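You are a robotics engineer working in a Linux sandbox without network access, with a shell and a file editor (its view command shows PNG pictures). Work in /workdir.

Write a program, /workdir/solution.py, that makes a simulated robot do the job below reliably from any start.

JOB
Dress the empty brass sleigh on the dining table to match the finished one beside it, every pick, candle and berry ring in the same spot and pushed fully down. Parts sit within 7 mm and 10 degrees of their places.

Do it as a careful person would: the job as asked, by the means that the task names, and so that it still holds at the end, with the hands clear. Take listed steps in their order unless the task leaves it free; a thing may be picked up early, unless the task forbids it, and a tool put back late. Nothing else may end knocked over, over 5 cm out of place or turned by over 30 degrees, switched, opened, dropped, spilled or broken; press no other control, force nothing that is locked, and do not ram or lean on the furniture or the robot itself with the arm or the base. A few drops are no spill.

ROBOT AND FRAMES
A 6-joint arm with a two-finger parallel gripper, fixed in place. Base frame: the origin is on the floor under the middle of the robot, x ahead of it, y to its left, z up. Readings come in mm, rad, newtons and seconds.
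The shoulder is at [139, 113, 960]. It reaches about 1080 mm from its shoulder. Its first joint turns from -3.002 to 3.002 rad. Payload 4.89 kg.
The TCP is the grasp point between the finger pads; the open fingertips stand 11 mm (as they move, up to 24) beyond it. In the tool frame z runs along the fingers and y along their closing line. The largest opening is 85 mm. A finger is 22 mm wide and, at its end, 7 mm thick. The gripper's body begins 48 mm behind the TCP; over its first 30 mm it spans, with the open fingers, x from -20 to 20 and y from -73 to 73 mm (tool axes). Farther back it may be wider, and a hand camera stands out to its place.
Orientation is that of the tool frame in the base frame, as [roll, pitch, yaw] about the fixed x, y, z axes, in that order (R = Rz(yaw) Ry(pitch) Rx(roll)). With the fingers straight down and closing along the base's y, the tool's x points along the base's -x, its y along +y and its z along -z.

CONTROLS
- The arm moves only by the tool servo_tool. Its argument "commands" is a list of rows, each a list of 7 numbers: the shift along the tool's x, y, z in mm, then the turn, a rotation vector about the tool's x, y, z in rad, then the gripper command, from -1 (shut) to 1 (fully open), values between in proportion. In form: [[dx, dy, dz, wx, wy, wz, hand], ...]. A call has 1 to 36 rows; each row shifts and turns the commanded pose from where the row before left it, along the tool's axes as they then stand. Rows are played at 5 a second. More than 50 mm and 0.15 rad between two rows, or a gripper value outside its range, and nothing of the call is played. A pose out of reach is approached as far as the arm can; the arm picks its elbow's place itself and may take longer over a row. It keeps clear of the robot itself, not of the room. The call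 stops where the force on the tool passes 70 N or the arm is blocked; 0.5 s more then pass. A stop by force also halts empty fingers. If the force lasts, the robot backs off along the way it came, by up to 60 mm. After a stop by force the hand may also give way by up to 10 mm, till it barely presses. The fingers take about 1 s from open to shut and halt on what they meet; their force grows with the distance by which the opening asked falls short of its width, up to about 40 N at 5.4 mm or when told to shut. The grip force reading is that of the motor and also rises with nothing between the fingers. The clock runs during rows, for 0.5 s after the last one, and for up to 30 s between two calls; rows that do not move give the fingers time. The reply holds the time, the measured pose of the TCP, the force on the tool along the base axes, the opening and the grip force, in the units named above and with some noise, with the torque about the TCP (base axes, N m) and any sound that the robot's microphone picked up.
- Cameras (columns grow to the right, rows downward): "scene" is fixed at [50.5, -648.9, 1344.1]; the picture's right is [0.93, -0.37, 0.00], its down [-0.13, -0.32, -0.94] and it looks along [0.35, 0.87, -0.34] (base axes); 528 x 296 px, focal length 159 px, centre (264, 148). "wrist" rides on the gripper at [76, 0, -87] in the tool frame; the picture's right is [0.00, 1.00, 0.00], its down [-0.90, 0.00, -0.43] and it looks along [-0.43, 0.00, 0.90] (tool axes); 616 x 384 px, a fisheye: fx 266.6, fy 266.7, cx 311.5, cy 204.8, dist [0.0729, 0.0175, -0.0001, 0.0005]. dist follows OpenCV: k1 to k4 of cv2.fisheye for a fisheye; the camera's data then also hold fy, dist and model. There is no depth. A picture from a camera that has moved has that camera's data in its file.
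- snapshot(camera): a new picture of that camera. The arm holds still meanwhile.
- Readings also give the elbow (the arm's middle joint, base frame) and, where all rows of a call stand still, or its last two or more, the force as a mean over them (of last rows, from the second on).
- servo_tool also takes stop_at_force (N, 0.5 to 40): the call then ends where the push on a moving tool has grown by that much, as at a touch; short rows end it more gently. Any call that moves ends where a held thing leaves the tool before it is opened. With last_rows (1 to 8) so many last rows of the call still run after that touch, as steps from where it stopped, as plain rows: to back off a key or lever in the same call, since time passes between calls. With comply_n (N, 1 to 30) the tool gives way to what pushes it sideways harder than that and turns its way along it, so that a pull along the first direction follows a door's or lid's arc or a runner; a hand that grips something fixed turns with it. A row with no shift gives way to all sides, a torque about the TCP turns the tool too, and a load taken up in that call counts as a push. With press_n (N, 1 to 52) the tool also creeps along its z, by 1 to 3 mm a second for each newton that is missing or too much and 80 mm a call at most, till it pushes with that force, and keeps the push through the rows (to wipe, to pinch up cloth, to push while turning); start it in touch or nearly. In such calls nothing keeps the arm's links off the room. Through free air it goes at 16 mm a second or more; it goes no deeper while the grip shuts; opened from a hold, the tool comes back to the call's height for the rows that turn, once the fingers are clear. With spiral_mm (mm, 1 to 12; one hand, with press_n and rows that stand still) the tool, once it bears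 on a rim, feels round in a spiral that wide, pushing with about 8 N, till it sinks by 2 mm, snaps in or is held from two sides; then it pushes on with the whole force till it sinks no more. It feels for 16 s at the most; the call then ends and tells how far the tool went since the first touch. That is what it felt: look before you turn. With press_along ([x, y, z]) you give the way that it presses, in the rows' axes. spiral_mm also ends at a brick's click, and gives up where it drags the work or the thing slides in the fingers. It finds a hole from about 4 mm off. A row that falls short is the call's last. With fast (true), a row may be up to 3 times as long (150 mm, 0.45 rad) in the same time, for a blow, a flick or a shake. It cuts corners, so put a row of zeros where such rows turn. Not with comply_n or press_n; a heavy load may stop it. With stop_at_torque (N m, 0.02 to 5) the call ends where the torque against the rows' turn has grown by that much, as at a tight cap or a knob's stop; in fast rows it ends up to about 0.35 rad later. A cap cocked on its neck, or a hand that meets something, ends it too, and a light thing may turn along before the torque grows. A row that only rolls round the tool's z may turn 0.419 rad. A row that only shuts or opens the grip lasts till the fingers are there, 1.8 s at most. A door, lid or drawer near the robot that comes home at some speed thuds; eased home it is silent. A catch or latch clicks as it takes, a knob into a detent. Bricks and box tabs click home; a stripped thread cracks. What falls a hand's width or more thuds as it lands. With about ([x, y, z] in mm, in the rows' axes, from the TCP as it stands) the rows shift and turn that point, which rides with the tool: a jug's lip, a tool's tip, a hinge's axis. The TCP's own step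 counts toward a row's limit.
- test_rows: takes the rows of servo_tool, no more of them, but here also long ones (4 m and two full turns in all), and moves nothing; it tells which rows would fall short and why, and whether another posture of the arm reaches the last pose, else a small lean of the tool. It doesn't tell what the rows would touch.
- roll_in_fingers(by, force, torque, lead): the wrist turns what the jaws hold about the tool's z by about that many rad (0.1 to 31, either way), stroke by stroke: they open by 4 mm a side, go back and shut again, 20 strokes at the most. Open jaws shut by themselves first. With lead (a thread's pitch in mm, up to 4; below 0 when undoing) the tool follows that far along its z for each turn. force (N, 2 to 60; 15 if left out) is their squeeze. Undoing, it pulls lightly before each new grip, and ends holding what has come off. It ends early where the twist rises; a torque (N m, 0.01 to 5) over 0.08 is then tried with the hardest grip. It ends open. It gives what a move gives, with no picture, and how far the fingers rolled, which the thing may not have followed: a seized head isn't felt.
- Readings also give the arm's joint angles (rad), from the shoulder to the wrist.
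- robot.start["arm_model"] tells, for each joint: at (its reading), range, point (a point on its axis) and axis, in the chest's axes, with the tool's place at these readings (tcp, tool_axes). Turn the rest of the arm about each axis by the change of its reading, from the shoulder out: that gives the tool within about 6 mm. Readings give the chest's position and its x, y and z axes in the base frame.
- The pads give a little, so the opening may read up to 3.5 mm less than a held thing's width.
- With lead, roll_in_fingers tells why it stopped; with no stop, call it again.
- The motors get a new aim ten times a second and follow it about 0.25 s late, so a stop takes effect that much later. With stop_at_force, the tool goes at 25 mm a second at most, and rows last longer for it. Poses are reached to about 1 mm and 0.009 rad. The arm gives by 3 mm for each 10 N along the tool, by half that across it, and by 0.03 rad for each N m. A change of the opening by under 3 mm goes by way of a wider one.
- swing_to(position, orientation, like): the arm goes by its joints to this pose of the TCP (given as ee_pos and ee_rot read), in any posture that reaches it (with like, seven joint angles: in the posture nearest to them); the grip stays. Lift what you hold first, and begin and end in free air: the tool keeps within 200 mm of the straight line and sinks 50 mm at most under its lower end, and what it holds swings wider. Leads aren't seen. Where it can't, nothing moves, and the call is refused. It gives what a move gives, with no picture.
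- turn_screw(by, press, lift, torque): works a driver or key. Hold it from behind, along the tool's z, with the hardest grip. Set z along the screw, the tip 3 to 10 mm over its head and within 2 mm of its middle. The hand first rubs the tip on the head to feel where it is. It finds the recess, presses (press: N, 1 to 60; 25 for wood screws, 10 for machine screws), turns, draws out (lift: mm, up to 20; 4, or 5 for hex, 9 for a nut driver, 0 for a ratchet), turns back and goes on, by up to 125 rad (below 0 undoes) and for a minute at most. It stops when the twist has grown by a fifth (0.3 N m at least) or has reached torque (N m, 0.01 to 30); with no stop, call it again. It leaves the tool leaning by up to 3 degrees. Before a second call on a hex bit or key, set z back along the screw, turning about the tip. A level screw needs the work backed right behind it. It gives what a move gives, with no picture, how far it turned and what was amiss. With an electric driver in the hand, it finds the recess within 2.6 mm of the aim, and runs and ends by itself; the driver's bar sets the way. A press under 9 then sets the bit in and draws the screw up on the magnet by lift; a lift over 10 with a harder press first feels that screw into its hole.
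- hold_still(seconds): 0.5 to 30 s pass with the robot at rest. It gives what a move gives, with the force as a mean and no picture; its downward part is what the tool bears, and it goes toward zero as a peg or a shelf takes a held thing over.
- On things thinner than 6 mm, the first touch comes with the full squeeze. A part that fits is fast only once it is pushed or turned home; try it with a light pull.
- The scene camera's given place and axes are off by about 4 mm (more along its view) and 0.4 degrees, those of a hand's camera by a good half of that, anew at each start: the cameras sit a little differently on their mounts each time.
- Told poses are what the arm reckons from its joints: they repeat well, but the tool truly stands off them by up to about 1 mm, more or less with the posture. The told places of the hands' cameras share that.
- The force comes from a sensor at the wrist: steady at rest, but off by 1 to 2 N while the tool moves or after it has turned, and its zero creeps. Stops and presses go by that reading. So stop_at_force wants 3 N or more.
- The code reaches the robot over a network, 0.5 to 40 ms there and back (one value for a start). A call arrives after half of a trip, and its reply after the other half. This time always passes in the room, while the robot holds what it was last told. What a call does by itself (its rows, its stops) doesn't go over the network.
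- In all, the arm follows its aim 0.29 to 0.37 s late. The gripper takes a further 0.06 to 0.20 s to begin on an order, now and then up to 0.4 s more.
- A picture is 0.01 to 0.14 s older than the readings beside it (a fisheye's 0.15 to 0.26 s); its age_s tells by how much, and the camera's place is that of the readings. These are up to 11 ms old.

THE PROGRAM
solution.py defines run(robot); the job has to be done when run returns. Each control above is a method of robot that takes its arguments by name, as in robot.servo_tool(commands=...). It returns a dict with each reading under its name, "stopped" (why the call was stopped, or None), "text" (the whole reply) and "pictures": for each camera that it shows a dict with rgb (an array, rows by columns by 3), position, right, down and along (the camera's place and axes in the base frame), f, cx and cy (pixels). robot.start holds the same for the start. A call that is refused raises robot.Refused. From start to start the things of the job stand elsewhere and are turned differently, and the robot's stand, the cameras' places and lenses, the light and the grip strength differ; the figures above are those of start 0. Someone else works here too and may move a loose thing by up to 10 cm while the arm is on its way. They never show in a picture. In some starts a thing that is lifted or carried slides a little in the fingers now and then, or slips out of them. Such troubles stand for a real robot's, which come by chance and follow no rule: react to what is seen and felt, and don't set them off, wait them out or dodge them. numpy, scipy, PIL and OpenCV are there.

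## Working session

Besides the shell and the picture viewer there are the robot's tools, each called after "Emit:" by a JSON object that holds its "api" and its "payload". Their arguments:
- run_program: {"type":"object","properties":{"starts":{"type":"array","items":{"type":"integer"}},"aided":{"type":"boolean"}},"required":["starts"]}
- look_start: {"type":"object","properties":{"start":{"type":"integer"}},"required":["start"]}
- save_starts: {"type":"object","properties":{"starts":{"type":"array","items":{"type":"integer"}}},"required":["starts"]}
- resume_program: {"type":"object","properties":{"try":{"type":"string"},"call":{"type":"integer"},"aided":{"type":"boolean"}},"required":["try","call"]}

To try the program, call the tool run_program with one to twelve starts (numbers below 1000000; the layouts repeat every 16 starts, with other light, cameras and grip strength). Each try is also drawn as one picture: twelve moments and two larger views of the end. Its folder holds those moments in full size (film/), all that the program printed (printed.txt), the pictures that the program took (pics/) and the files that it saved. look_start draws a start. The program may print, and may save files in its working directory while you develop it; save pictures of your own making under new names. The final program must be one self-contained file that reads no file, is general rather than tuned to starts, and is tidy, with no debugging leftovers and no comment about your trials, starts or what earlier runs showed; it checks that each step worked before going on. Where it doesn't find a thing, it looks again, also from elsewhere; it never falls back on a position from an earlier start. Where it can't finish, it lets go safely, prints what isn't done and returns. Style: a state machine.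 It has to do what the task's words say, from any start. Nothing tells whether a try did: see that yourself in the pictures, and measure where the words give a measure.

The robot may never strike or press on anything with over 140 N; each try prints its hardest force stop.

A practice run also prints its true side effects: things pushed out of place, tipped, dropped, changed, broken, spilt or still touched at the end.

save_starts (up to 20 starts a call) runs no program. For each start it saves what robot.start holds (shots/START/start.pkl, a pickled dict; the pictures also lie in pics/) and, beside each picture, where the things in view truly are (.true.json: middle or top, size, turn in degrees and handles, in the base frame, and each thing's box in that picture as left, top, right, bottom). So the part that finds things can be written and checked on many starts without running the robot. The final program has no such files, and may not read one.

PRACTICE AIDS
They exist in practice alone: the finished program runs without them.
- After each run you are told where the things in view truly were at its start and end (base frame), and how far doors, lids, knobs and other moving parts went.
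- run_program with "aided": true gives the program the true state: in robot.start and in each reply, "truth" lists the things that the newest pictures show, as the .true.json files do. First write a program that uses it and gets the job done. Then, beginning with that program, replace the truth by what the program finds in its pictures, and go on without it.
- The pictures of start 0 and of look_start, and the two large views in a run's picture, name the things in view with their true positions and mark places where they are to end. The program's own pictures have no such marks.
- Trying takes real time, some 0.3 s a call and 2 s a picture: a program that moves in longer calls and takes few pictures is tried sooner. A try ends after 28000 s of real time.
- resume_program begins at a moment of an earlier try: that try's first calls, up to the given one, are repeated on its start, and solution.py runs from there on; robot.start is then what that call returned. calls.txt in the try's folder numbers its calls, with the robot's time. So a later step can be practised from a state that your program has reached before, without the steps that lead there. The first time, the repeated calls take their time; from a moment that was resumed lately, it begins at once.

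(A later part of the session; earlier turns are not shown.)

```bash
cd /workdir; for r in 042_start100 043_start102 044_start103 045_start101; do echo == $r; grep "^TRUE\|^grasps\|^fit_fallen" runs/$r/log.txt | sed -e 's/None/-/g' | cut -c1-230 | head -14; done
```

```text
== 042_start100
TRUE [] fit [686.43, -193.78, 787.16] 25.32
grasps retrieve 2 [(-, 47), (-, 50)] [683.33, -187.79, 817.45] [0.0, 0.0, -1.0] [0.0, 1.0, 0.0] [-3, 0, 19]
fit_fallen find_fallen candle cup 0.78 head [660.57, -575.12, 774.03] axis [-0.85, 0.52, -0.05]
fit_fallen find_fallen candle cup 0.64 head [659.41, -574.95, 774.13] axis [-0.87, 0.5, -0.05]
fit_fallen find_fallen candle cup 0.03 head [637.64, -455.26, 855.35] axis [-0.38, -0.88, -0.28]
TRUE [('candle cup', [672.0, -581.0, 773.0], 90)] fit [671.19, -581.67, 774.61] 92.62
grasps retrieve 12 [(-, 41), (-, 41), (-, 41), (-, 41), (-, 41), (-, 41)] [660.02, -574.78, 788.02] [0.04, -0.02, -1.0] [-0.53, -0.85, 0.0] [0, 0, 14]
fit_fallen find_fallen candle cup 0.73 head [648.43, -591.11, 773.69] axis [-0.33, 0.95, -0.02]
fit_fallen find_fallen candle cup 0.61 head [647.07, -586.52, 774.19] axis [-0.32, 0.95, 0.06]
TRUE [('candle cup', [653.0, -601.0, 773.0], 90)] fit [652.5, -602.93, 773.88] 90.9
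grasps retrieve 14 [(-, 41), (-, 41), (-, 41), (-, 41), (-, 41), (-, 41)] [648.37, -590.95, 784.68] [0.01, -0.01, -1.0] [-0.95, -0.33, 0.0] [0, 0, 11]
fit_fallen find_fallen candle cup 0.71 head [647.62, -590.84, 773.51] axis [-0.34, 0.94, 0.0]
fit_fallen find_fallen candle cup 0.61 head [646.63, -586.73, 774.16] axis [-0.31, 0.95, 0.06]
TRUE [('candle cup', [652.0, -601.0, 773.0], 90)] fit [651.82, -602.61, 773.5] 89.94
== 043_start102
TRUE [] fit [718.67, -264.54, 773.48] 88.54
grasps retrieve 3 [(-, 57), (-, 61), (-, 50)] [723.2, -258.33, 784.56] [0.21, 0.0, -0.98] [0.0, 1.0, 0.0] [0, 0, 11]
fit_fallen find_fallen candle cup 0.62 head [650.67, -576.79, 773.5] axis [-1.0, -0.02, 0.0]
TRUE [('candle cup', [664.0, -576.0, 773.0], 90)] fit [663.17, -576.55, 773.5] 89.99
grasps retrieve 14 [(-, 41), (-, 41), (-, 41), (-, 41), (-, 41), (-, 41)] [647.05, -576.86, 787.03] [0.26, 0.01, -0.97] [0.02, -1.0, 0.0] [0, 0, 14]
fit_fallen find_fallen candle cup 0.62 head [645.03, -563.62, 773.51] axis [-0.86, 0.51, -0.0]
TRUE [('candle cup', [656.0, -570.0, 773.0], 90)] fit [655.77, -570.02, 773.51] 90.03
grasps retrieve 15 [(-, 41), (-, 41), (-, 41), (-, 41), (-, 41), (-, 41)] [645.03, -563.62, 784.51] [0.0, -0.0, -1.0] [0.51, 0.86, -0.0] [0, 0, 11]
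fit_fallen find_fallen candle cup 0.58 head [645.43, -563.61, 773.51] axis [-0.86, 0.52, -0.0]
TRUE [('candle cup', [656.0, -569.0, 773.0], 90)] fit [656.14, -570.07, 773.52] 90.06
grasps retrieve 15 [(-, 41), (-, 41), (-, 41), (-, 41), (-, 41), (-, 41)] [645.42, -563.61, 784.51] [0.0, -0.0, -1.0] [-0.52, -0.86, 0.0] [0, 0, 11]
fit_fallen find_fallen candle cup 0.69 head [644.28, -527.8, 773.55] axis [-0.87, -0.5, 0.0]
TRUE [('candle cup', [656.0, -520.0, 773.0], 90)] fit [655.1, -521.55, 773.5] 89.76
grasps retrieve 16 [(-, 41), (-, 41), (-, 41), (-, 41), (-, 41), (-, 41)] [644.32, -527.78, 784.55] [-0.0, -0.0, -1.0] [0.5, -0.87, 0.0] [0, 0, 11]
== 044_start103
TRUE [] fit [689.36, 19.61, 773.47] 87.88
grasps retrieve 3 [(-, 66), (-, 66), (-, 65)] [687.27, 16.86, 781.93] [0.0, 0.0, -1.0] [-0.5, 0.87, 0.0] [0, 0, 8]
fit_fallen find_fallen candle cup 0.44 head [679.15, -563.78, 773.54] axis [-0.93, -0.35, -0.0]
TRUE [('candle cup', [691.0, -559.0, 773.0], 90)] fit [690.83, -559.35, 773.58] 90.19
grasps retrieve 17 [(-, 41), (-, 41), (-, 41), (-, 41), (-, 41), (-, 41)] [675.72, -565.08, 787.05] [0.24, 0.09, -0.97] [-0.35, 0.93, -0.0] [0, 0, 14]
fit_fallen find_fallen candle cup 0.49 head [778.19, -513.51, 774.06] axis [-0.65, -0.76, 0.05]
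TRUE [('candle cup', [787.0, -503.0, 773.0], 90)] fit [786.27, -504.0, 773.46] 87.27
grasps retrieve 11 [(-, 41), (-, 41), (-, 41), (-, 41), (-, 41), (-, 43)] [769.5, -523.72, 786.83] [0.3, 0.35, -0.89] [-0.76, 0.65, -0.0] [0, 0, 14]
fit_fallen find_fallen candle cup 0.45 head [781.14, -512.85, 773.5] axis [-0.63, -0.78, 0.0]
TRUE [('candle cup', [789.0, -502.0, 773.0], 90)] fit [789.01, -503.13, 773.5] 89.99
grasps retrieve 13 [(-, 41), (-, 41), (-, 41), (-, 41), (-, 53), (-, 41)] [778.86, -515.66, 787.03] [0.16, 0.2, -0.97] [0.78, -0.63, 0.0] [0, 0, 14]
fit_fallen find_fallen candle cup 0.39 head [779.47, -488.1, 774.08] axis [-0.64, -0.76, 0.05]
TRUE [('candle cup', [788.0, -477.0, 773.0], 90)] fit [787.51, -478.55, 773.46] 87.16
grasps retrieve 13 [(-, 41), (-, 41), (-, 41), (-, 41), (-, 41), (-, 41)] [770.84, -498.33, 786.88] [0.29, 0.35, -0.89] [-0.76, 0.64, -0.0] [0, 0, 14]
== 045_start101
TRUE [] fit [757.28, -71.02, 773.46] 87.36
grasps retrieve 10 [(-, 58), (-, 41), (-, 50), (-, 41), (-, 41), (-, 41)] [759.84, -62.43, 782.04] [0.0, 0.0, -1.0] [-0.5, 0.87, 0.0] [0, 0, 8]
fit_fallen find_fallen candle cup 0.56 head [779.35, -45.1, 773.57] axis [-0.96, -0.27, 0.01]
TRUE [('candle cup', [793.0, -40.0, 773.0], 90)] fit [791.39, -41.73, 773.5] 89.65
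grasps retrieve 15 [(-, 41), (-, 41), (-, 41), (-, 41), (-, 41), (-, 41)] [772.69, -46.97, 787.62] [-0.01, -0.0, -1.0] [-0.27, 0.96, 0.0] [0, 0, 14]
fit_fallen find_fallen candle cup 0.47 head [680.85, -514.05, 775.09] axis [-0.88, 0.45, -0.14]
TRUE [('candle cup', [694.0, -523.0, 773.0], 90)] fit [691.87, -519.67, 776.9] 98.3
grasps retrieve 13 [(-, 41), (-, 41), (-, 41), (-, 41), (-, 41), (-, 41)] [679.43, -513.33, 785.98] [0.13, -0.07, -0.99] [0.45, 0.89, -0.0] [0, 0, 11]
fit_fallen find_fallen candle cup 0.48 head [677.69, -512.66, 774.55] axis [-0.85, 0.51, -0.09]
TRUE [('candle cup', [691.0, -523.0, 773.0], 90)] fit [688.37, -519.05, 775.71] 95.32
grasps retrieve 15 [(-, 41), (-, 41), (-, 41), (-, 41), (-, 41), (-, 41)] [679.28, -513.61, 785.4] [-0.14, 0.09, -0.99] [0.51, 0.86, 0.0] [0, 0, 11]
fit_fallen find_fallen candle cup 0.45 head [682.6, -538.93, 773.52] axis [-0.94, -0.33, 0.0]
TRUE [('candle cup', [696.0, -534.0, 773.0], 90)] fit [694.4, -534.82, 773.5] 89.91
grasps retrieve 16 [(-, 41), (-, 41), (-, 41), (-, 41), (-, 41), (-, 41)] [682.61, -538.92, 784.52] [-0.0, -0.0, -1.0] [-0.33, 0.94, 0.0] [0, 0, 11]
```

```bash
cd /workdir && cat src/h_grasp.py
```

```text
# ---------------------------------------------------------------- handling a fallen part

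# Points of a pad that may come to bear on the part, in the tool frame, the firmest hold first.
CONTACTS = np.array([(0, 0, 8), (0, 0, 11), (0, 0, 14), (0, 0, 17), (-3, 0, 19), (3, 0, 19), (-6, 0, 19), (6, 0, 19),
                     (-8, 0, 20), (8, 0, 20)])
RUN_UP = 40.0  # the last of the way to a part, which the hand goes along its fingers


@dataclass
class Grasp:
    pose: tuple
    opening: float
    contact: np.ndarray
    tilt: float  # between the fingers and the part's axis, if the part can go into the sleigh in this hold


def arm_room(balls, pose, blocks):
    """The clearance of hand and wrist, where the arm can take a pose and keeps off the chairs to its left."""
    position, rotation = pose
    if rotation[2, 2] > -0.46 or not (in_reach(*pose) and in_reach(position + 100 * UP, rotation)):
        return -np.inf
    wrist = posture(*pose)[0]
    if wrist[1] > max(0, position[1] - 20) and wrist[0] < position[0] - 70:
        return -np.inf
    close = near(blocks, position - 90 * rotation[:, 2], 150)
    return min(clearance(arm_balls(pose), pose, blocks), clearance(balls, pose, close))


def room_to_take(opening, pose, blocks):
    """The room for the open hand at a pose, and on its run up to it."""
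    balls = hand_balls(round(opening))
    room = arm_room(balls, pose, blocks)
    return min(room, arm_room(balls, (pose[0] - RUN_UP * pose[1][:, 2], pose[1]), blocks)) if room > 0 else room


def attitudes(part):
    """Groups of tool rotations for taking a part, each with its tilt to the part's axis and its flip.

    The first groups close square on that axis. The last, which have no tilt, pinch the head whichever way.
    """
    upright = axis_frame(bearing(part.axis), np.degrees(np.arcsin(part.axis[2])))
    spins = [turn(spin) for spin in range(0, 360, 15)]
    tilts = (5, 15, 30, 45, 60, 75, 90) if part.kind is RING else (35, 45, 60, 75, 90, 105, 120, 135)
    for tilt, flip in product(tilts, (0, 180)):
        yield tilt, flip, [upright @ spin @ attitude(0, tilt) @ turn(flip) for spin in spins]
    for lean in (0, 12, 25):
        yield None, 0, [attitude(yaw, lean) @ spin for yaw in range(0, 360 if lean else 1, 45) for spin in spins]


def span(skin, pose):
    """The middle and the width, along the closing line, of those points that come between the fingers."""
    x, y, z = ((skin - pose[0]) @ pose[1]).T
    between = y[(abs(x) < 14) & (z < 24)]
    return (between.max() + between.min()) / 2, np.ptp(between) if z.min() > -30 else np.inf


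def grasps(part, blocks, whim):
    """The ways in which there is room to take a part as it lies, the best first, or shuffled by whim."""
    kind = part.kind
    skin = skin_of(part.foot, part.axis, *kind.slices()).reshape(-1, 3)
    levels = {kind.hold} | {h for h in kind.waist + np.arange(-50, 51, 25)
                            if np.interp(h, *zip(*kind.outline), left=0, right=0) > 8}
    # Only a pick or candle that lies flat on the table is seen well enough to go straight in.
    plain = kind is not RING and max(part.foot[2], part.head[2] - kind.width / 2) < TABLE + 12
    ranked = []
    for tilt, flip, rotations in attitudes(part):
        options, chances = [], zip(rotations, whim * np.random.rand(len(rotations)))
        for (rotation, luck), level, (rank, contact) in product(chances, levels if tilt else [kind.waist],
                                                                enumerate(CONTACTS)):
            position = part.foot + level * part.axis - rotation @ contact
            middle, width = (0, kind.width) if tilt else span(skin, (position, rotation))
            pose = position + middle * rotation[:, 1], rotation
            if width < 71 and (room := room_to_take(width + 14, pose, blocks)) > 0.5:
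                final = plain and tilt in (35, 45) and not flip and level == kind.hold
                merit = min(room, 4) - 0.35 * rank - 3 * abs(rotation[2, 1]) - 2 * rotation[2, 2] + 4 * final
                merit -= 0 if tilt else 1 + width / 25
                options.append((merit + luck, Grasp(pose, width + 14, contact, tilt if final else None)))
        ranked += sorted(options, key=lambda option: option[0])[-1:]
    return [grasp for _, grasp in sorted(ranked, key=lambda option: -option[0])]


def resting_pose(kind, held, opening, spots, blocks, edge):
    """The pose at which the hand best lays what it holds on one of some spots, each with its merit; or None.

    A ring is laid flat, anything else on its side and so that the hand can get at its head.
    """
    across = UP - held[1][2] * held[1]
    across /= np.linalg.norm(across)
    own = np.array([across, np.cross(held[1], across), held[1]])
    hand, body = hand_balls(opening), part_balls(kind, *held)
    best, choice = -np.inf, None
    for pitch, heading, spin in product((90, 72, 55) if kind is RING else (10,), range(0, 360, 10), (0, 180)):
        rotation = axis_frame(heading, pitch) @ turn(spin) @ own
        centres = body[:, :3] @ rotation.T
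        bottom = np.min(centres[:, 2] - body[:, 3] * np.cos(np.radians(pitch)))
        fall = max(bottom - np.min(hand[:, :3] @ rotation[2]), 0)
        again = attitude(0, 30) if kind is RING else axis_frame(heading, 0) @ attitude(0, 45)
        for spot, merit in spots if fall < 15 else ():
            pose = spot - at(centres.mean(axis=0), bottom - fall), rotation
            room, around = arm_room(hand, pose, blocks), clearance(body, pose, np.vstack([blocks, edge]))
            if room > 2 and around > 5:
                head = at(pose[0] + rotation @ (held[0] + kind.hold * held[1]), TABLE + min(kind.width / 2, 18))
                later = room_to_take(kind.width + 14, (head - 14 * again[:, 2], again), blocks)
                merit += min(room, 8) + min(around, 30) / 3 + 3 * np.clip(later, -3, 10) - fall / 3 + pitch / 4
                if merit > best:
                    best, choice = merit, pose
    return choice
```

```bash
cd /workdir; ls; wc -l src/*.py; cat src/h_grasp.py
```

```text
ba.py
clean_v8.py
data.py
dev.py
devlib.py
e.py
ed.py
exp1.py
exp2.py
expbase.py
eye.pkl
eye.py
geo.py
lg.sh
lib.py
mk.sh
mont.py
o1.txt
o2.txt
pairs.pkl
pics
pl.py
runs
sh.py
shots
solution.py
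src
src_v1
src_v2
src_v3
src_v4
src_v5
src_v6
src_v7
src_v8
src_v9
st.py
start0
t1.py
t10.py
t11.py
t12.py
t13.py
t14.py
t15.py
t16.py
t17.py
t18.py
t19.py
t2.py
t20.py
t21.py
t22.py
t23.py
t24.py
t25.py
t26.py
t27.py
t28.py
t29.py
t3.py
t30.py
t31.py
t32.py
t33.py
t34.py
t35.py
t36.py
t37.py
t38.py
t39.py
t4.py
t40.py
t41.py
t42.py
t5.py
t50.py
t51.py
t52.py
t53.py
t54.py
t55.py
t56.py
t57.py
t58.py
t59.py
t6.py
t60.py
t61.py
t62.py
t63.py
t64.py
t65.py
t66.py
t67.py
t68.py
t69.py
t7.py
t70.py
t71.py
t72.py
t73.py
t74.py
t75.py
t76.py
t77.py
t78.py
t79.py
t8.py
t80.py
t81.py
t82.py
t83.py
t84.py
t85.py
t9.py
t90.py
t91.py
t92.py
unused.py
v
x1.py
x2.py
x3.py
x4.py
x5.py
x6.py
x7.py
x7b.py
x8.py
x9.py
xl.py
  124 src/a_head.py
  194 src/b_geo.py
   63 src/c_hand.py
   82 src/d_foam.py
  112 src/e_plan.py
  188 src/f_parts.py
  134 src/g_fallen.py
  109 src/h_grasp.py
  671 src/j_job.py
 1677 total
# ---------------------------------------------------------------- handling a fallen part

# Points of a pad that may come to bear on the part, in the tool frame, the firmest hold first.
CONTACTS = np.array([(0, 0, 8), (0, 0, 11), (0, 0, 14), (0, 0, 17), (-3, 0, 19), (3, 0, 19), (-6, 0, 19), (6, 0, 19),
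                     (-8, 0, 20), (8, 0, 20)])
RUN_UP = 40.0  # the last of the way to a part, which the hand goes along its fingers


@dataclass
class Grasp:
    pose: tuple
    opening: float
    contact: np.ndarray
    tilt: float  # between the fingers and the part's axis, if the part can go into the sleigh in this hold


def arm_room(balls, pose, blocks):
    """The clearance of hand and wrist, where the arm can take a pose and keeps off the chairs to its left."""
    position, rotation = pose
    if rotation[2, 2] > -0.46 or not (in_reach(*pose) and in_reach(position + 100 * UP, rotation)):
        return -np.inf
    wrist = posture(*pose)[0]
    if wrist[1] > max(0, position[1] - 20) and wrist[0] < position[0] - 70:
        return -np.inf
    close = near(blocks, position - 90 * rotation[:, 2], 150)
    return min(clearance(arm_balls(pose), pose, blocks), clearance(balls, pose, close))


def room_to_take(opening, pose, blocks):
    """The room for the open hand at a pose, and on its run up to it."""
    balls = hand_balls(round(opening))
    room = arm_room(balls, pose, blocks)
    return min(room, arm_room(balls, (pose[0] - RUN_UP * pose[1][:, 2], pose[1]), blocks)) if room > 0 else room


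def attitudes(part):
    """Groups of tool rotations for taking a part, each with its tilt to the part's axis and its flip.

    The first groups close square on that axis. The last, which have no tilt, pinch the head whichever way.
    """
    upright = axis_frame(bearing(part.axis), np.degrees(np.arcsin(part.axis[2])))
    spins = [turn(spin) for spin in range(0, 360, 15)]
    tilts = (5, 15, 30, 45, 60, 75, 90) if part.kind is RING else (35, 45, 60, 75, 90, 105, 120, 135)
    for tilt, flip in product(tilts, (0, 180)):
        yield tilt, flip, [upright @ spin @ attitude(0, tilt) @ turn(flip) for spin in spins]
    for lean in (0, 12, 25):
        yield None, 0, [attitude(yaw, lean) @ spin for yaw in range(0, 360 if lean else 1, 45) for spin in spins]


def span(skin, pose):
    """The middle and the width, along the closing line, of those points that come between the fingers."""
    x, y, z = ((skin - pose[0]) @ pose[1]).T
    between = y[(abs(x) < 14) & (z < 24)]
    return (between.max() + between.min()) / 2, np.ptp(between) if z.min() > -30 else np.inf


def grasps(part, blocks, whim):
    """The ways in which there is room to take a part as it lies, the best first, or shuffled by whim."""
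    kind = part.kind
    skin = skin_of(part.foot, part.axis, *kind.slices()).reshape(-1, 3)
    levels = {kind.hold} | {h for h in kind.waist + np.arange(-50, 51, 25)
                            if np.interp(h, *zip(*kind.outline), left=0, right=0) > 8}
    # Only a pick or candle that lies flat on the table is seen well enough to go straight in.
    plain = kind is not RING and max(part.foot[2], part.head[2] - kind.width / 2) < TABLE + 12
    ranked = []
    for tilt, flip, rotations in attitudes(part):
        options, chances = [], zip(rotations, whim * np.random.rand(len(rotations)))
        for (rotation, luck), level, (rank, contact) in product(chances, levels if tilt else [kind.waist],
                                                                enumerate(CONTACTS)):
            position = part.foot + level * part.axis - rotation @ contact
            middle, width = (0, kind.width) if tilt else span(skin, (position, rotation))
            pose = position + middle * rotation[:, 1], rotation
            if width < 71 and (room := room_to_take(width + 14, pose, blocks)) > 0.5:
                final = plain and tilt in (35, 45) and not flip and level == kind.hold
                merit = min(room, 4) - 0.35 * rank - 3 * abs(rotation[2, 1]) - 2 * rotation[2, 2] + 4 * final
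                merit -= 0 if tilt else 1 + width / 25
                options.append((merit + luck, Grasp(pose, width + 14, contact, tilt if final else None)))
        ranked += sorted(options, key=lambda option: option[0])[-1:]
    return [grasp for _, grasp in sorted(ranked, key=lambda option: -option[0])]


def resting_pose(kind, held, opening, spots, blocks, edge):
    """The pose at which the hand best lays what it holds on one of some spots, each with its merit; or None.

    A ring is laid flat, anything else on its side and so that the hand can get at its head.
    """
    across = UP - held[1][2] * held[1]
    across /= np.linalg.norm(across)
    own = np.array([across, np.cross(held[1], across), held[1]])
    hand, body = hand_balls(opening), part_balls(kind, *held)
    best, choice = -np.inf, None
    for pitch, heading, spin in product((90, 72, 55) if kind is RING else (10,), range(0, 360, 10), (0, 180)):
        rotation = axis_frame(heading, pitch) @ turn(spin) @ own
        centres = body[:, :3] @ rotation.T
        bottom = np.min(centres[:, 2] - body[:, 3] * np.cos(np.radians(pitch)))
        fall = max(bottom - np.min(hand[:, :3] @ rotation[2]), 0)
        again = attitude(0, 30) if kind is RING else axis_frame(heading, 0) @ attitude(0, 45)
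        for spot, merit in spots if fall < 15 else ():
            pose = spot - at(centres.mean(axis=0), bottom - fall), rotation
            room, around = arm_room(hand, pose, blocks), clearance(body, pose, np.vstack([blocks, edge]))
            if room > 2 and around > 5:
                head = at(pose[0] + rotation @ (held[0] + kind.hold * held[1]), TABLE + min(kind.width / 2, 18))
                later = room_to_take(kind.width + 14, (head - 14 * again[:, 2], again), blocks)
                merit += min(room, 8) + min(around, 30) / 3 + 3 * np.clip(later, -3, 10) - fall / 3 + pitch / 4
                if merit > best:
                    best, choice = merit, pose
    return choice
```

```bash
cd /workdir; cat src/j_job.py
```

```text
# ---------------------------------------------------------------- the job

# Where the foot is set down, try by try, along the line of sight and across it.
FEELERS = np.array([(0, 0, 0), (0, 0, 0), (-1.2, 0, 0), (1.2, 0, 0), (0, 1.2, 0), (0, -1.2, 0)]
                   + [0.62 * np.sqrt(n) * turn(137.5 * n)[:, 0] * (1.2, 1, 0) for n in range(4, 32)])
ATTEMPTS = 8

# Where pictures are taken from: x and y from a thing's middle, height, yaw and tilt.
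WIDE_LOOKS = [(640, y, 1080, 0, 15) for y in (-50, -300, -550)]
OVERHEAD_LOOKS = [(-50, y, 1010, 0, 15) for y in (-150, 0, 130, 250, 390)]
BLOCK_LOOKS = ((-20, -20, 1010, 20, 15), (-30, -100, 1010, 20, 20))
RAIL_LOOKS = ((0, 70, 980, 0, 20), (0, -70, 980, 0, 15))
CLOSE_LOOKS = ((-160, 120, 980, -20, 30), (-200, 20, 940, 0, 30), (-130, 0, 1000, 0, 15))


class Stuck(Exception):
    """The present step cannot be done."""


class Job:
    """A state machine: each state is a method that returns the next one."""

    def __init__(self, robot):
        self.hand = Hand(robot)
        self.sleigh = self.model = None
        self.racks, self.card, self.parts = [], [], []
        self.plan = []  # pairs of kind and hole, in the order of work
        self.attempts = Counter()
        self.before, self.stock = [], []  # views of the table, and its parts, as they were found
        self.wander = np.zeros(3)  # shifts the places that pictures are taken from
        self.part = self.hole = None
        self.held = None  # the held part's foot and axis in the tool frame
        self.pivot = None  # the point of that axis that lies between the pads
        self.source = None  # the pose at which it was taken
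        self.pick_yaw = self.place_yaw = self.tilt = None
        self.targets = []  # where its foot has been aimed
        self.petals = None  # how a poinsettia looks before it is taken
        self.loads = [0.5, 0.5]  # what the parts have weighed
        self.tries = 0
        self.felt = False  # whether a touch has told the height of the held part's foot
        self.lean = np.array([-0.5, 0.0, 0.0])  # how far off the seen hole the foot goes in best

    def run(self):
        state = self.survey
        while state:
            try:
                state = state()
            except (Stuck, self.hand.robot.Refused) as reason:
                print(f"Trouble: {reason}.")
                if state in (self.survey, self.lay_down, self.inspect):
                    break
                self.part.refusals += 1
                state = self.lay_down if self.held else self.choose
        faults = [f"the {kind.name} in hole {hole + 1}" for kind, hole in self.undone()]
        faults += [f"the turn of the {p.kind.name} in hole {p.hole + 1}" for p in self.parts if abs(p.askew) > 8]
        for fault in faults if self.stock else ["all of the job"]:
            print(f"Not done: {fault}.")
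        if self.stock and not faults:
            print("The sleigh is dressed.")

    # What is where.

    def undone(self):
        return [(kind, hole) for kind, hole in self.plan
                if not any(p.kind is kind and p.hole == hole for p in self.parts)]

    def lost(self, kind):
        return kind.count - sum(p.kind is kind for p in self.parts)

    def seated(self, kind, hole):
        return Part(kind, self.sleigh.place(HOLES[hole], kind.seat), TAPER.mouth if kind is TAPER else FOAM, hole=hole)

    def pattern(self):
        return [Part(kind, self.model.place(HOLES[hole], kind.seat)) for kind, hole in self.plan]

    def open_holes(self):
        return [i for i in range(len(HOLES)) if all(p.hole != i for p in self.parts)]

    def shift_sleigh(self, frame):
        self.sleigh = frame
        for part in self.parts:
            if part.hole is not None:
                part.foot = frame.place(HOLES[part.hole], part.kind.seat)

    def track_sleigh(self, view):
        """Follow small shifts of the sleigh by the open holes near the hand; gives those that show."""
        near = [i for i in self.open_holes() if apart(HOLES[i], HOLES[self.hole]) < 110]
        seen = {i: find_eyelet(view, self.sleigh.place(HOLES[i], FOAM)) for i in near}
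        seen = {i: point for i, point in seen.items() if point is not None}
        if seen:
            self.shift_sleigh(fit_frame(HOLES[list(seen)], np.array(list(seen.values())), self.sleigh))
        return seen

    def follow_sleigh(self, views):
        placed = [p for p in self.parts if p.hole is not None and p.kind is not RING]
        self.shift_sleigh(find_again(views, self.sleigh, placed, HOLES[self.open_holes()]))

    def follow_racks(self, views):
        """Find a rack again by the parts that should be in it, while they are enough to go by."""
        for rack, (frame, slots) in enumerate(self.racks):
            parts = [p for p in self.parts if p.rack == rack and p is not self.part]
            moved = find_again(views, frame, parts) if len(parts) > 2 else frame
            self.racks[rack] = moved, slots
            for part in self.stock:
                if part.rack == rack:
                    part.foot = moved.place(frame.local(part.foot), part.foot[2])
                    part.yaw += moved.yaw - frame.yaw

    def find_at_hole(self, views):
        """Add the part in work to the known ones, if it stands at its hole, fully down or not."""
        seated = self.seated(self.part.kind, self.hole)
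        rises = (0,) if seated.kind is RING else (-8, 0, 12, 24)
        sights = {rise: sight_part(views, seated.kind, seated.foot + rise * UP, 8, seated.hidden) for rise in rises}
        rise = max(rises, key=lambda rise: sights[rise][0])
        score, foot = sights[rise]
        if score > 0.2 and rise >= 0 and apart(foot, seated.foot) < 7:
            self.parts.append(Part(seated.kind, foot, seated.hidden, self.sleigh.yaw) if rise else seated)

    def find_lost(self, views, kind):
        """Add a part that has fallen, perhaps into its place, to the known ones; True if it shows."""
        # Behind where a pick stood, something of its colour may have come to show; not so behind a ring.
        vacated = [part for part in self.stock if kind is RING and part.kind is RING]
        known = [part for part in self.stock if part not in vacated] + self.parts + self.pattern()
        ground = height_map(np.array(self.fixtures()))
        marked = [mark_new(view, old, kind, ground, known, vacated) for view, old in zip(views, self.before)]
        if part := find_fallen(marked, kind, ground, self.sleigh):
            upright = part.axis[2] > 0.9 or kind is RING
            places = [self.seated(*step) for step in self.undone() if step[0] is kind]
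            home = [place for place in places if upright and np.linalg.norm(place.head - part.head) < 10]
            self.parts.append(home[0] if home else part)
        return part is not None

    def fixtures(self):
        racks = [block(frame.origin, RACK_TOP, half=half, yaw=frame.yaw)
                 for (frame, _), half in zip(self.racks, RACK_HALVES)]
        return sleigh_blocks(self.sleigh) + sleigh_blocks(self.model) + racks

    def obstacles(self, without=None):
        # The table's own ornaments stand beyond the sleighs.
        blocks = self.fixtures() + self.card + [block(self.sleigh.origin + (330, 200, 0), 1150, half=(200, 400))]
        for part in self.pattern():
            blocks += part_blocks(part.kind, part.foot, spare=4)
        for part in self.parts:
            if part is not without:
                blocks += part_blocks(part.kind, part.foot, part.axis)
        return np.array(blocks)

    def foot(self):
        return self.hand.position + self.hand.rotation @ self.held[0]

    def holding(self):
        return self.hand.opening > 9

    # Getting about.

    def travel(self, position, rotation, cruise=TABLE):
        """Take the hand, and what it holds, clear over everything to a pose; True if it gets there."""
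        hand = self.hand
        balls = hand_balls(hand.opening)
        if self.held:
            balls = np.vstack([balls, part_balls(self.part.kind, *self.held)])
        poses = route(balls, hand.pose, (position, rotation), self.obstacles(self.part if self.held else None), cruise)
        if poses is None:
            raise Stuck("there is no clear way within reach")
        for pose in poses[:-1]:
            if len(path(hand.pose, pose, 2, 0.02)) > 2 and not hand.move(*pose):
                return False
        if hand.position[2] > position[2] + 5:
            return hand.move(position, rotation, pace=5, rest=2, stop_at_force=6)
        return hand.move(position, rotation, rest=2)

    def look_from(self, position, rotation):
        self.hand.move(position, rotation, rest=2)
        return self.hand.look()

    def look_round(self, middle, stations):
        return [self.look_from(at(middle + (x, y, 0), z) + self.wander, attitude(yaw, tilt))
                for x, y, z, yaw, tilt in stations]

    def rise(self):
        """Take the hand up and back from the work, and open it if it is empty."""
        hand = self.hand
        self.travel(np.array([640, np.clip(hand.position[1], -550, -50), 1100]), attitude(0, 15), cruise=1000)
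        if not self.held:
            hand.grip(85)

    def room(self, foot, lift, width, yaws, tilt):
        """How well the hand fits round the part at a place, for each yaw."""
        balls, blocks = hand_balls(width), near(self.obstacles(self.part), foot, 260)
        # The cup and the taper that a part goes onto are not in its way.
        blocks = blocks[(apart(blocks, foot) > 1) | (blocks[:, 4] > 0)]
        rooms = []
        for yaw in yaws:
            rotation = attitude(yaw, tilt)
            tcp = foot - rotation @ self.held[0] if self.held else self.part.kind.tcp(foot, rotation)
            # Chairs stand to the left, so the wrist stays to the right of what is there.
            usable = in_reach(tcp + lift * UP, rotation) and (tcp[1] < 0 or yaw > 10)
            rooms.append(min(clearance(balls, (tcp, rotation), blocks), 7) if usable else -np.inf)
        return np.array(rooms)

    def whim(self):
        """How much chance may sway a choice, so that a step that fails is tried in another way."""
        return 0.7 * (self.attempts[self.part.kind, self.hole] - 1)

    def yaws(self, middle):
        """The yaws at which the hand may work, and what speaks against each."""
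        swings = np.arange(-70.0, 71.0, 5.0) if self.part.kind is not REINDEER else np.zeros(1)
        return middle + swings, abs(swings) / 30 + self.whim() * np.random.rand(len(swings))

    def room_to_set(self, yaws, tilt):
        kind = self.part.kind
        return self.room(self.seated(kind, self.hole).foot, kind.mouth - kind.seat + 25, kind.width + 6, yaws, tilt)

    def placings(self, tilt):
        """The yaws for setting the part, and the merit of each."""
        yaws, flaws = self.yaws((self.sleigh.yaw + 90) % 180 - 90)
        return yaws, self.room_to_set(yaws, tilt) - flaws

    def choose_approach(self):
        """Set the tilt, and the yaws for taking and for setting the part; gives the room for taking it."""
        part, kind = self.part, self.part.kind
        way = part.foot - self.seated(kind, self.hole).foot
        pick, flaws = self.yaws((part.yaw + 45) % 90 - 45 if kind is REINDEER else bearing(way + (600, 0, 0)))
        best, choice = -np.inf, None
        for tilt in (30, 35, 40, 45):
            room = self.room(part.foot, kind.hover - kind.grip + 5, kind.width + 16, pick, tilt)
            place, put = self.placings(tilt)
            twists = np.ceil((abs(self.lacking_turn(pick[:, None], place)) - 2.5) / 90)
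            merits = (room - flaws)[:, None] + put - 4 * twists - tilt / 5
            i, j = peak(merits)
            if merits[i, j] > best:
                best, choice = merits[i, j], (tilt, pick[i], place[j], room[i])
        if choice is None:
            raise Stuck(f"the {kind.name} or its place is out of reach")
        self.tilt, self.pick_yaw, self.place_yaw, room = choice
        self.place_yaw += (self.lacking_turn(self.pick_yaw, self.place_yaw) + 2.5) % 5 - 2.5
        return room

    def resting_pose(self, held, opening):
        """Where a part so held can be laid down on the open table round the rail, or None."""
        rail = at(self.racks[1][0].origin, TABLE)
        blocks, edge = self.obstacles(self.part), block(rail - (172, 0, 0), 1000, half=(100, 900))
        spots = patch(rail + (48, -130, 0), (72, 330), 12).reshape(-1, 3)
        spots = spots[level_gaps(spots, blocks).min(axis=1) > 25]
        # It is best carried no farther than need be, and not near the table's edge.
        merits = (spots[:, 0] - rail[0]) / 15 - apart(spots, self.part.head) / 100
        return resting_pose(self.part.kind, held, opening, list(zip(spots, merits)), blocks, edge)

    def held_at(self, pose):
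        return (self.part.foot - pose[0]) @ pose[1], self.part.axis @ pose[1]

    def close(self, pivot):
        """Shut the fingers on the part; True if it is held."""
        self.hand.grip(0)
        self.source, self.pivot, self.tries, self.felt, self.targets = self.hand.pose, pivot, 0, False, []
        return self.holding()

    def take(self, check=False):
        """Go down round the standing part from above it and close on it; True if it is held."""
        hand, part = self.hand, self.part
        tcp, opening = part.kind.tcp(part.foot, hand.rotation), hand.opening
        hand.move(at(tcp, hand.position[2]))
        there = hand.move(tcp, pace=5, rest=1, stop_at_force=6)
        if there and check:
            score, foot = sight_part([hand.look()], part.kind, part.foot, 8, part.hidden)
            there = score > 0.2 and abs((foot - part.foot) @ hand.rotation[:, 1]) < 6
        pivot = (at(part.foot, tcp[2]) - tcp) @ hand.rotation
        if there and self.close(pivot) and (not check or abs(hand.opening - part.kind.width) < 9):
            self.held = self.held_at((at(tcp, hand.position[2]), hand.rotation))
            return True
        self.let_go(opening)
        return False

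    def let_go(self, opening):
        """Open the fingers, and rise clear of the part."""
        hand = self.hand
        hand.grip(opening)
        self.held = None
        hand.move(hand.position + 30 * UP, pace=8, rest=1)

    def hover_height(self):
        """The height at which the foot shows clear of what it is to enter."""
        kind = self.part.kind
        eye = attitude(0, self.tilt) @ (View.MOUNT - self.held[0])
        return kind.mouth + (2 + 9.5 * eye[2] / -eye[0] if kind.mouth == HOLE_MOUTH else 9)

    def lacking_turn(self, pick_yaw, place_yaw):
        """How far a part that is taken and set at these yaws would be from facing as the sleigh does."""
        lack = self.sleigh.yaw - self.part.yaw - (place_yaw - pick_yaw)
        return self.part.kind.facing * ((lack + 180) % 360 - 180)

    # The states.

    def survey(self):
        """Look over the table, and find both sleighs and the racks."""
< truncated lines 296-374 >
...   views = [self.look_from(view.tcp, view.rotation) for view in self.before]
        of_racks = views[:2] + views[8:12]
        self.follow_sleigh(views[3:7])
        self.follow_racks(of_racks)
        self.card = card_blocks(views[1:3] + views[-3:], self.model)
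        self.parts = [part for part in self.parts if part.hole is not None]
        for part in self.stock:
            if part.rack is not None and self.lost(part.kind):
                if sight_part(of_racks, part.kind, part.foot, 5, part.hidden)[0] > 0.2:
                    self.parts.append(part)
        # A ring on its edge can pass for a flat one, so each failure asks for a better likeness.
        self.add_rings(views, 0.33 + (self.whim() / 20 if self.part.kind is RING else 0))
        if self.lost(self.part.kind) and (self.part.kind, self.hole) in self.undone():
            self.find_at_hole(views[3:6])
        # A small part can pass for a piece of a larger one, so the larger are looked for first.
        for kind in sorted(ORDER, key=lambda kind: -kind.width):
            while self.lost(kind) and self.find_lost(views, kind):
                pass
        return self.choose

    def locate(self):
        """Hover over the standing part and see exactly where it is."""
        hand, part = self.hand, self.part
        if hand.opening > 80:
            hand.grip(part.kind.width + 16)
        for _ in range(3):
            if self.choose_approach() < 1 and part.kind is RING:
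                return self.retrieve
            if not self.travel(part.foot + part.kind.hover * UP, attitude(self.pick_yaw, self.tilt)):
                break
            hand.grip(part.kind.width + 16)
            view = hand.look()
            score, foot = sight_part([view], part.kind, part.foot, 12, part.hidden)
            if score < 0.2:
                break
            moved, part.foot = apart(foot, part.foot), foot
            if part.kind is POINSETTIA:
                self.petals = petals(view, foot, part.yaw)
            if moved < 8:
                return self.twist if abs(self.lacking_turn(self.pick_yaw, self.place_yaw)) > 2 else self.grasp
        return self.search

    def retrieve(self):
        """Take a part that has fallen or is hemmed in, in whatever way there is room for."""
        hand, part = self.hand, self.part
        self.attempts[part.kind] += 1
        table = block(self.racks[1][0].origin + (380, 0, 0), TABLE - 2.5, half=(500, 1000))
        ways = grasps(part, np.vstack([near(self.obstacles(part), part.head, 330), table]), self.whim() / 2)
        grasp = next((way for way in ways if way.tilt or self.resting_pose(self.held_at(way.pose), way.opening)), None)
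        if grasp is None:
            raise Stuck(f"there is no room to take the {part.kind.name}")
        position, rotation = grasp.pose
        self.rise()
        hand.grip(grasp.opening)
        if self.travel(position - RUN_UP * rotation[:, 2], rotation):
            hand.move(position, pace=4, rest=1, stop_at_force=5)
        if not (np.linalg.norm(hand.position - position) < 6 and self.close(grasp.contact)):
            self.let_go(grasp.opening)
            return self.search
        self.held = self.held_at(hand.pose)
        if not hand.move(hand.position + 40 * UP, pace=5, stop_at_force=10) or not self.holding():
            return self.dropped
        if not grasp.tilt:
            return self.lay_down
        yaws, merits = self.placings(grasp.tilt)
        self.tilt, self.place_yaw = grasp.tilt, yaws[merits.argmax()]
        return self.carry

    def lay_down(self):
        """Lay the held part on the open table, or else where it was taken, to take it anew from there."""
        hand, opening = self.hand, max(self.hand.opening, self.part.kind.width) + 14
        position, rotation = self.resting_pose(self.held, opening) or self.source
        with suppress(Stuck):
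            self.travel(position + 25 * UP, rotation)
        if not self.holding():
            return self.dropped
        hand.move(at(hand.position, position[2] - 2), pace=4, stop_at_force=10)
        self.let_go(opening)
        return self.search

    def twist(self):
        """Give the part up to a quarter turn in its slot, so that it will face as the sleigh does."""
        hand, part = self.hand, self.part
        stroke = np.clip(self.lacking_turn(self.pick_yaw, self.place_yaw), -90, 90)
        first = (part.yaw + 45 + stroke / 2) % 90 - 45 - stroke / 2
        if not (self.travel(part.foot + part.kind.hover * UP, attitude(first, 0)) and self.take()):
            return self.search
        hand.move(hand.position, attitude(first + stroke, 0), rest=1)
        part.yaw += stroke
        self.let_go(part.kind.width + 16)
        return self.locate

    def grasp(self):
        """Take the part and draw it out of its slot. A stem that binds there brings its rack up too."""
        hand = self.hand
        if not self.take(check=True):
            return self.search
        for lift in (8, 24):
            lifted = hand.move(hand.position + lift * UP, pace=8)
            self.loads.append(hand.load())
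            if not (lifted and self.holding()):
                return self.dropped
            if self.loads[-1] > np.median(self.loads[-9:]) + 1.7:
                return self.put_back
        return self.carry

    def put_back(self):
        """Set down the rack that hangs on the part, to take the part in another way."""
        print(f"The {self.part.kind.name} binds in its slot.")
        self.hand.move(self.source[0], pace=3, stop_at_force=10)
        self.let_go(self.part.kind.width + 16)
        return self.choose

    def carry(self):
        rotation = attitude(self.place_yaw, self.tilt)
        above = self.sleigh.place(HOLES[self.hole], self.hover_height() + 14)
        self.travel(above - rotation @ self.held[0], rotation)
        if not self.holding():
            return self.dropped
        if self.track_sleigh(self.hand.look()) or self.tries:
            return self.align
        self.tries += 1
        return self.follow

    def follow(self):
        """The sleigh's holes are not where they were: find it again, part in hand."""
        self.rise()
        self.follow_sleigh(self.look_round(np.zeros(3), WIDE_LOOKS))
        return self.carry

    def see_foot(self, view, hole):
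        """Where the held part's foot is in a view, or None."""
        kind, foot = self.part.kind, view.tcp + view.rotation @ self.held[0]
        if kind.mouth == HOLE_MOUTH:
            return find_tip(view, foot, hole)
        score, seen = sight_part([view], TAPER_END if kind is TAPER else RING, foot, 20, TABLE)
        return seen if score > 0.3 else None

    def align(self):
        """Hover just over the hole, and see where the foot truly is."""
        hand, kind, axes = self.hand, self.part.kind, turn(self.place_yaw)
        hole, back = self.sleigh.place(HOLES[self.hole], FOAM), 0
        for _ in range(6):
            hover = at(hole - back * axes[:, 0], self.hover_height())
            if not hand.move(hand.position + hover - self.foot(), pace=5, rest=2, stop_at_force=5):
                self.feel_foot()
            view = hand.look()
            if not self.holding():
                return self.dropped
            hole = self.track_sleigh(view).get(self.hole, self.sleigh.place(HOLES[self.hole], FOAM))
            seen = self.see_foot(view, hole)
            if seen is None:
                # A tip that has swung out beyond the foam shows once the hand draws back.
                back = 20 - back
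                continue
            self.held, back = (view.rotation.T @ (seen - view.tcp), self.held[1]), 0
            if kind is not RING and apart(seen, view.tcp + view.rotation @ self.pivot) > 8:
                self.straighten()
            elif apart(seen, hole) < 2.5:
                break
        if seen is None:
            raise Stuck(f"the foot of the {kind.name} does not show")
        if self.felt and not kind.facing and self.tries < len(FEELERS) / 2 and self.make_room():
            return self.carry
        self.targets.append(hole + axes @ (self.lean + FEELERS[self.tries] * (1 if kind.mouth == HOLE_MOUTH else 2)))
        return self.insert

    def make_room(self):
        """Choose another yaw if a part that has slid would bring the fingers near its neighbours; True if so."""
        yaws, _ = self.yaws((self.sleigh.yaw + 90) % 180 - 90)
        now, *rooms = self.room_to_set([self.place_yaw, *yaws], self.tilt)
        if now > 3 or max(rooms) < now + 1.5:
            return False
        self.place_yaw, self.tries = yaws[np.argmax(rooms)], self.tries + 1
        return True

    def feel_foot(self):
        """The foot bears on the rim of its hole, which tells how far it is from the fingers. Rise off it."""
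        hand = self.hand
        self.held = self.held[0] + hand.rotation.T @ UP * (self.part.kind.mouth - self.foot()[2]), self.held[1]
        hand.move(hand.position + (self.hover_height() - self.foot()[2]) * UP, pace=5, rest=2)

    def straighten(self):
        """Turn the hand about the foot till a part that has swung in the fingers is upright."""
        foot, shaft = self.foot(), self.held[0] - self.pivot
        ahead, _, up = attitude(0, self.tilt) @ shaft
        tilt = self.tilt - np.degrees(np.arctan2(ahead, -up))
        if not 7 < tilt < 63:
            raise Stuck(f"the {self.part.kind.name} has swung too far in the fingers")
        self.tilt = np.clip(tilt, 15, 55)
        sideways = Rotation.from_euler("x", -np.arcsin(shaft[1] / np.linalg.norm(shaft))).as_matrix()
        rotation = turn(self.place_yaw) @ sideways @ attitude(0, self.tilt)
        self.held = self.held[0], rotation.T @ UP
        self.hand.move(foot - rotation @ self.held[0], rotation, pace=2, rest=1, stop_at_force=5)

    def set_down(self, target, mouth, seat):
        """Lower the foot over a place till it meets something; gives how deep below the mouth it gets."""
        hand = self.hand
        if hand.move(hand.position + at(target, mouth + 1.5) - self.foot(), pace=4, stop_at_force=5):
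            hand.move(hand.position + (seat - 9 - self.foot()[2]) * UP, pace=4, rest=2, stop_at_force=5)
        return mouth - self.foot()[2]

    def insert(self):
        """Lower the part into its hole. It may have slid up in the fingers, so a shallow stop proves nothing."""
        hand, kind = self.hand, self.part.kind
        depth = self.set_down(self.targets[-1], kind.mouth, kind.seat)
        if not self.holding():
            return self.dropped
        if depth > (20 if kind is RING else 7 if self.felt else kind.mouth - kind.seat - 7):
            if kind.mouth == HOLE_MOUTH:
                self.lean = np.clip(self.lean + 0.7 * FEELERS[self.tries], -2.3, 1.2)
            return self.release
        self.tries += 1
        if self.tries == len(FEELERS) or apart(self.targets[0], self.targets[-1]) > 15:
            raise Stuck(f"the {kind.name} does not go in")
        if -2 < depth < 1 and kind is not RING:
            self.feel_foot()
            self.felt = True
            return self.align
        hand.move(hand.position + (max(depth, 0) + self.hover_height() - kind.mouth) * UP, pace=8)
        return self.align if kind is RING else self.probe

    def probe(self):
        """Touch down beside the hole, to feel how far the foot is from the fingers."""
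        hand, kind = self.hand, self.part.kind
        beside = self.targets[-1] - 9 * turn(self.place_yaw)[:, 0]
        hand.move(hand.position + at(beside - self.foot(), 0))
        self.set_down(beside, kind.mouth, kind.mouth - 5)
        self.feel_foot()
        self.felt = True
        return self.align

    def release(self):
        """Push the part fully down and let go of it."""
        hand, kind = self.hand, self.part.kind
        short = self.foot()[2] - kind.seat
        if short > 7 and kind is not RING:
            self.straighten()
        if short > 2:
            hand.move(hand.position - (short + 4) * UP, pace=3, rest=1, stop_at_force=10)
        hand.move(hand.position - 3 * UP, rest=3)
        self.let_go(kind.width + 6)
        return self.verify

    def verify(self):
        """See that the part stands in its place. A tall one may lean, a poinsettia have rolled in the fingers."""
        seated, view = self.seated(self.part.kind, self.hole), self.hand.look()
        score, foot = sight_part([view], seated.kind, seated.foot, 10, seated.hidden)
        self.parts.remove(self.part)
        if score < 0.22 or apart(foot, seated.foot) > max(6, seated.kind.outline[-1][0] / 15):
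            return self.search
        if seated.kind is POINSETTIA and self.petals is not None:
            seated.askew = petals_turn(self.petals, view, foot, self.sleigh.yaw)
        self.part = seated
        self.parts.append(seated)
        return self.adjust if abs(seated.askew) > 4 and self.attempts["adjust", self.hole] < 4 else self.choose

    def adjust(self):
        """Take the seated part again, and turn it in its hole as far as there is room for the fingers."""
        part, tilt = self.part, 30
        self.attempts["adjust", self.hole] += 1
        stroke, swings = np.clip(-part.askew, -12, 12), np.arange(-30.0, 31.0, 2.0)
        rooms = np.min([self.room_to_set(self.place_yaw + swings + by, tilt) for by in (0, stroke / 2, stroke)], axis=0)
        first = self.place_yaw + swings[np.argmax(rooms - abs(swings) / 30)]
        above = part.foot + part.kind.hover * UP
        if not (rooms.max() > -2 and self.travel(above, attitude(first, tilt)) and self.take()):
            return self.choose
        self.tilt, self.place_yaw = tilt, first + stroke
        rotation = attitude(self.place_yaw, tilt)
        self.hand.move(self.foot() - rotation @ self.held[0], rotation, pace=0.5)
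        return self.release

    def dropped(self):
        """The part has slipped out. It may have fallen into its place."""
        over_place = np.linalg.norm(self.foot() - self.sleigh.place(HOLES[self.hole], self.part.kind.mouth)) < 35
        print(f"The {self.part.kind.name} has slipped out.")
        self.let_go(max(self.hand.opening, self.part.kind.width) + 6)
        return self.verify if over_place else self.search

    def inspect(self):
        """Look the sleigh over and draw back. What is missing gets one more round of tries."""
        def shows(part):
            return part.kind is CUP or sight_part(views, part.kind, part.foot, 8, part.hidden)[0] > 0.1

        self.rise()
        views = self.look_round(self.sleigh.origin, OVERHEAD_LOOKS[:3])
        self.rise()
        self.parts = [part for part in self.parts if part.hole is None or shows(part)]
        self.attempts["inspect"] += 1
        if not self.undone() or self.attempts["inspect"] > 1:
            return None
        for step in self.plan:
            self.attempts[step] = min(self.attempts[step], ATTEMPTS // 2)
        return self.search


def run(robot):
    Job(robot).run()
```

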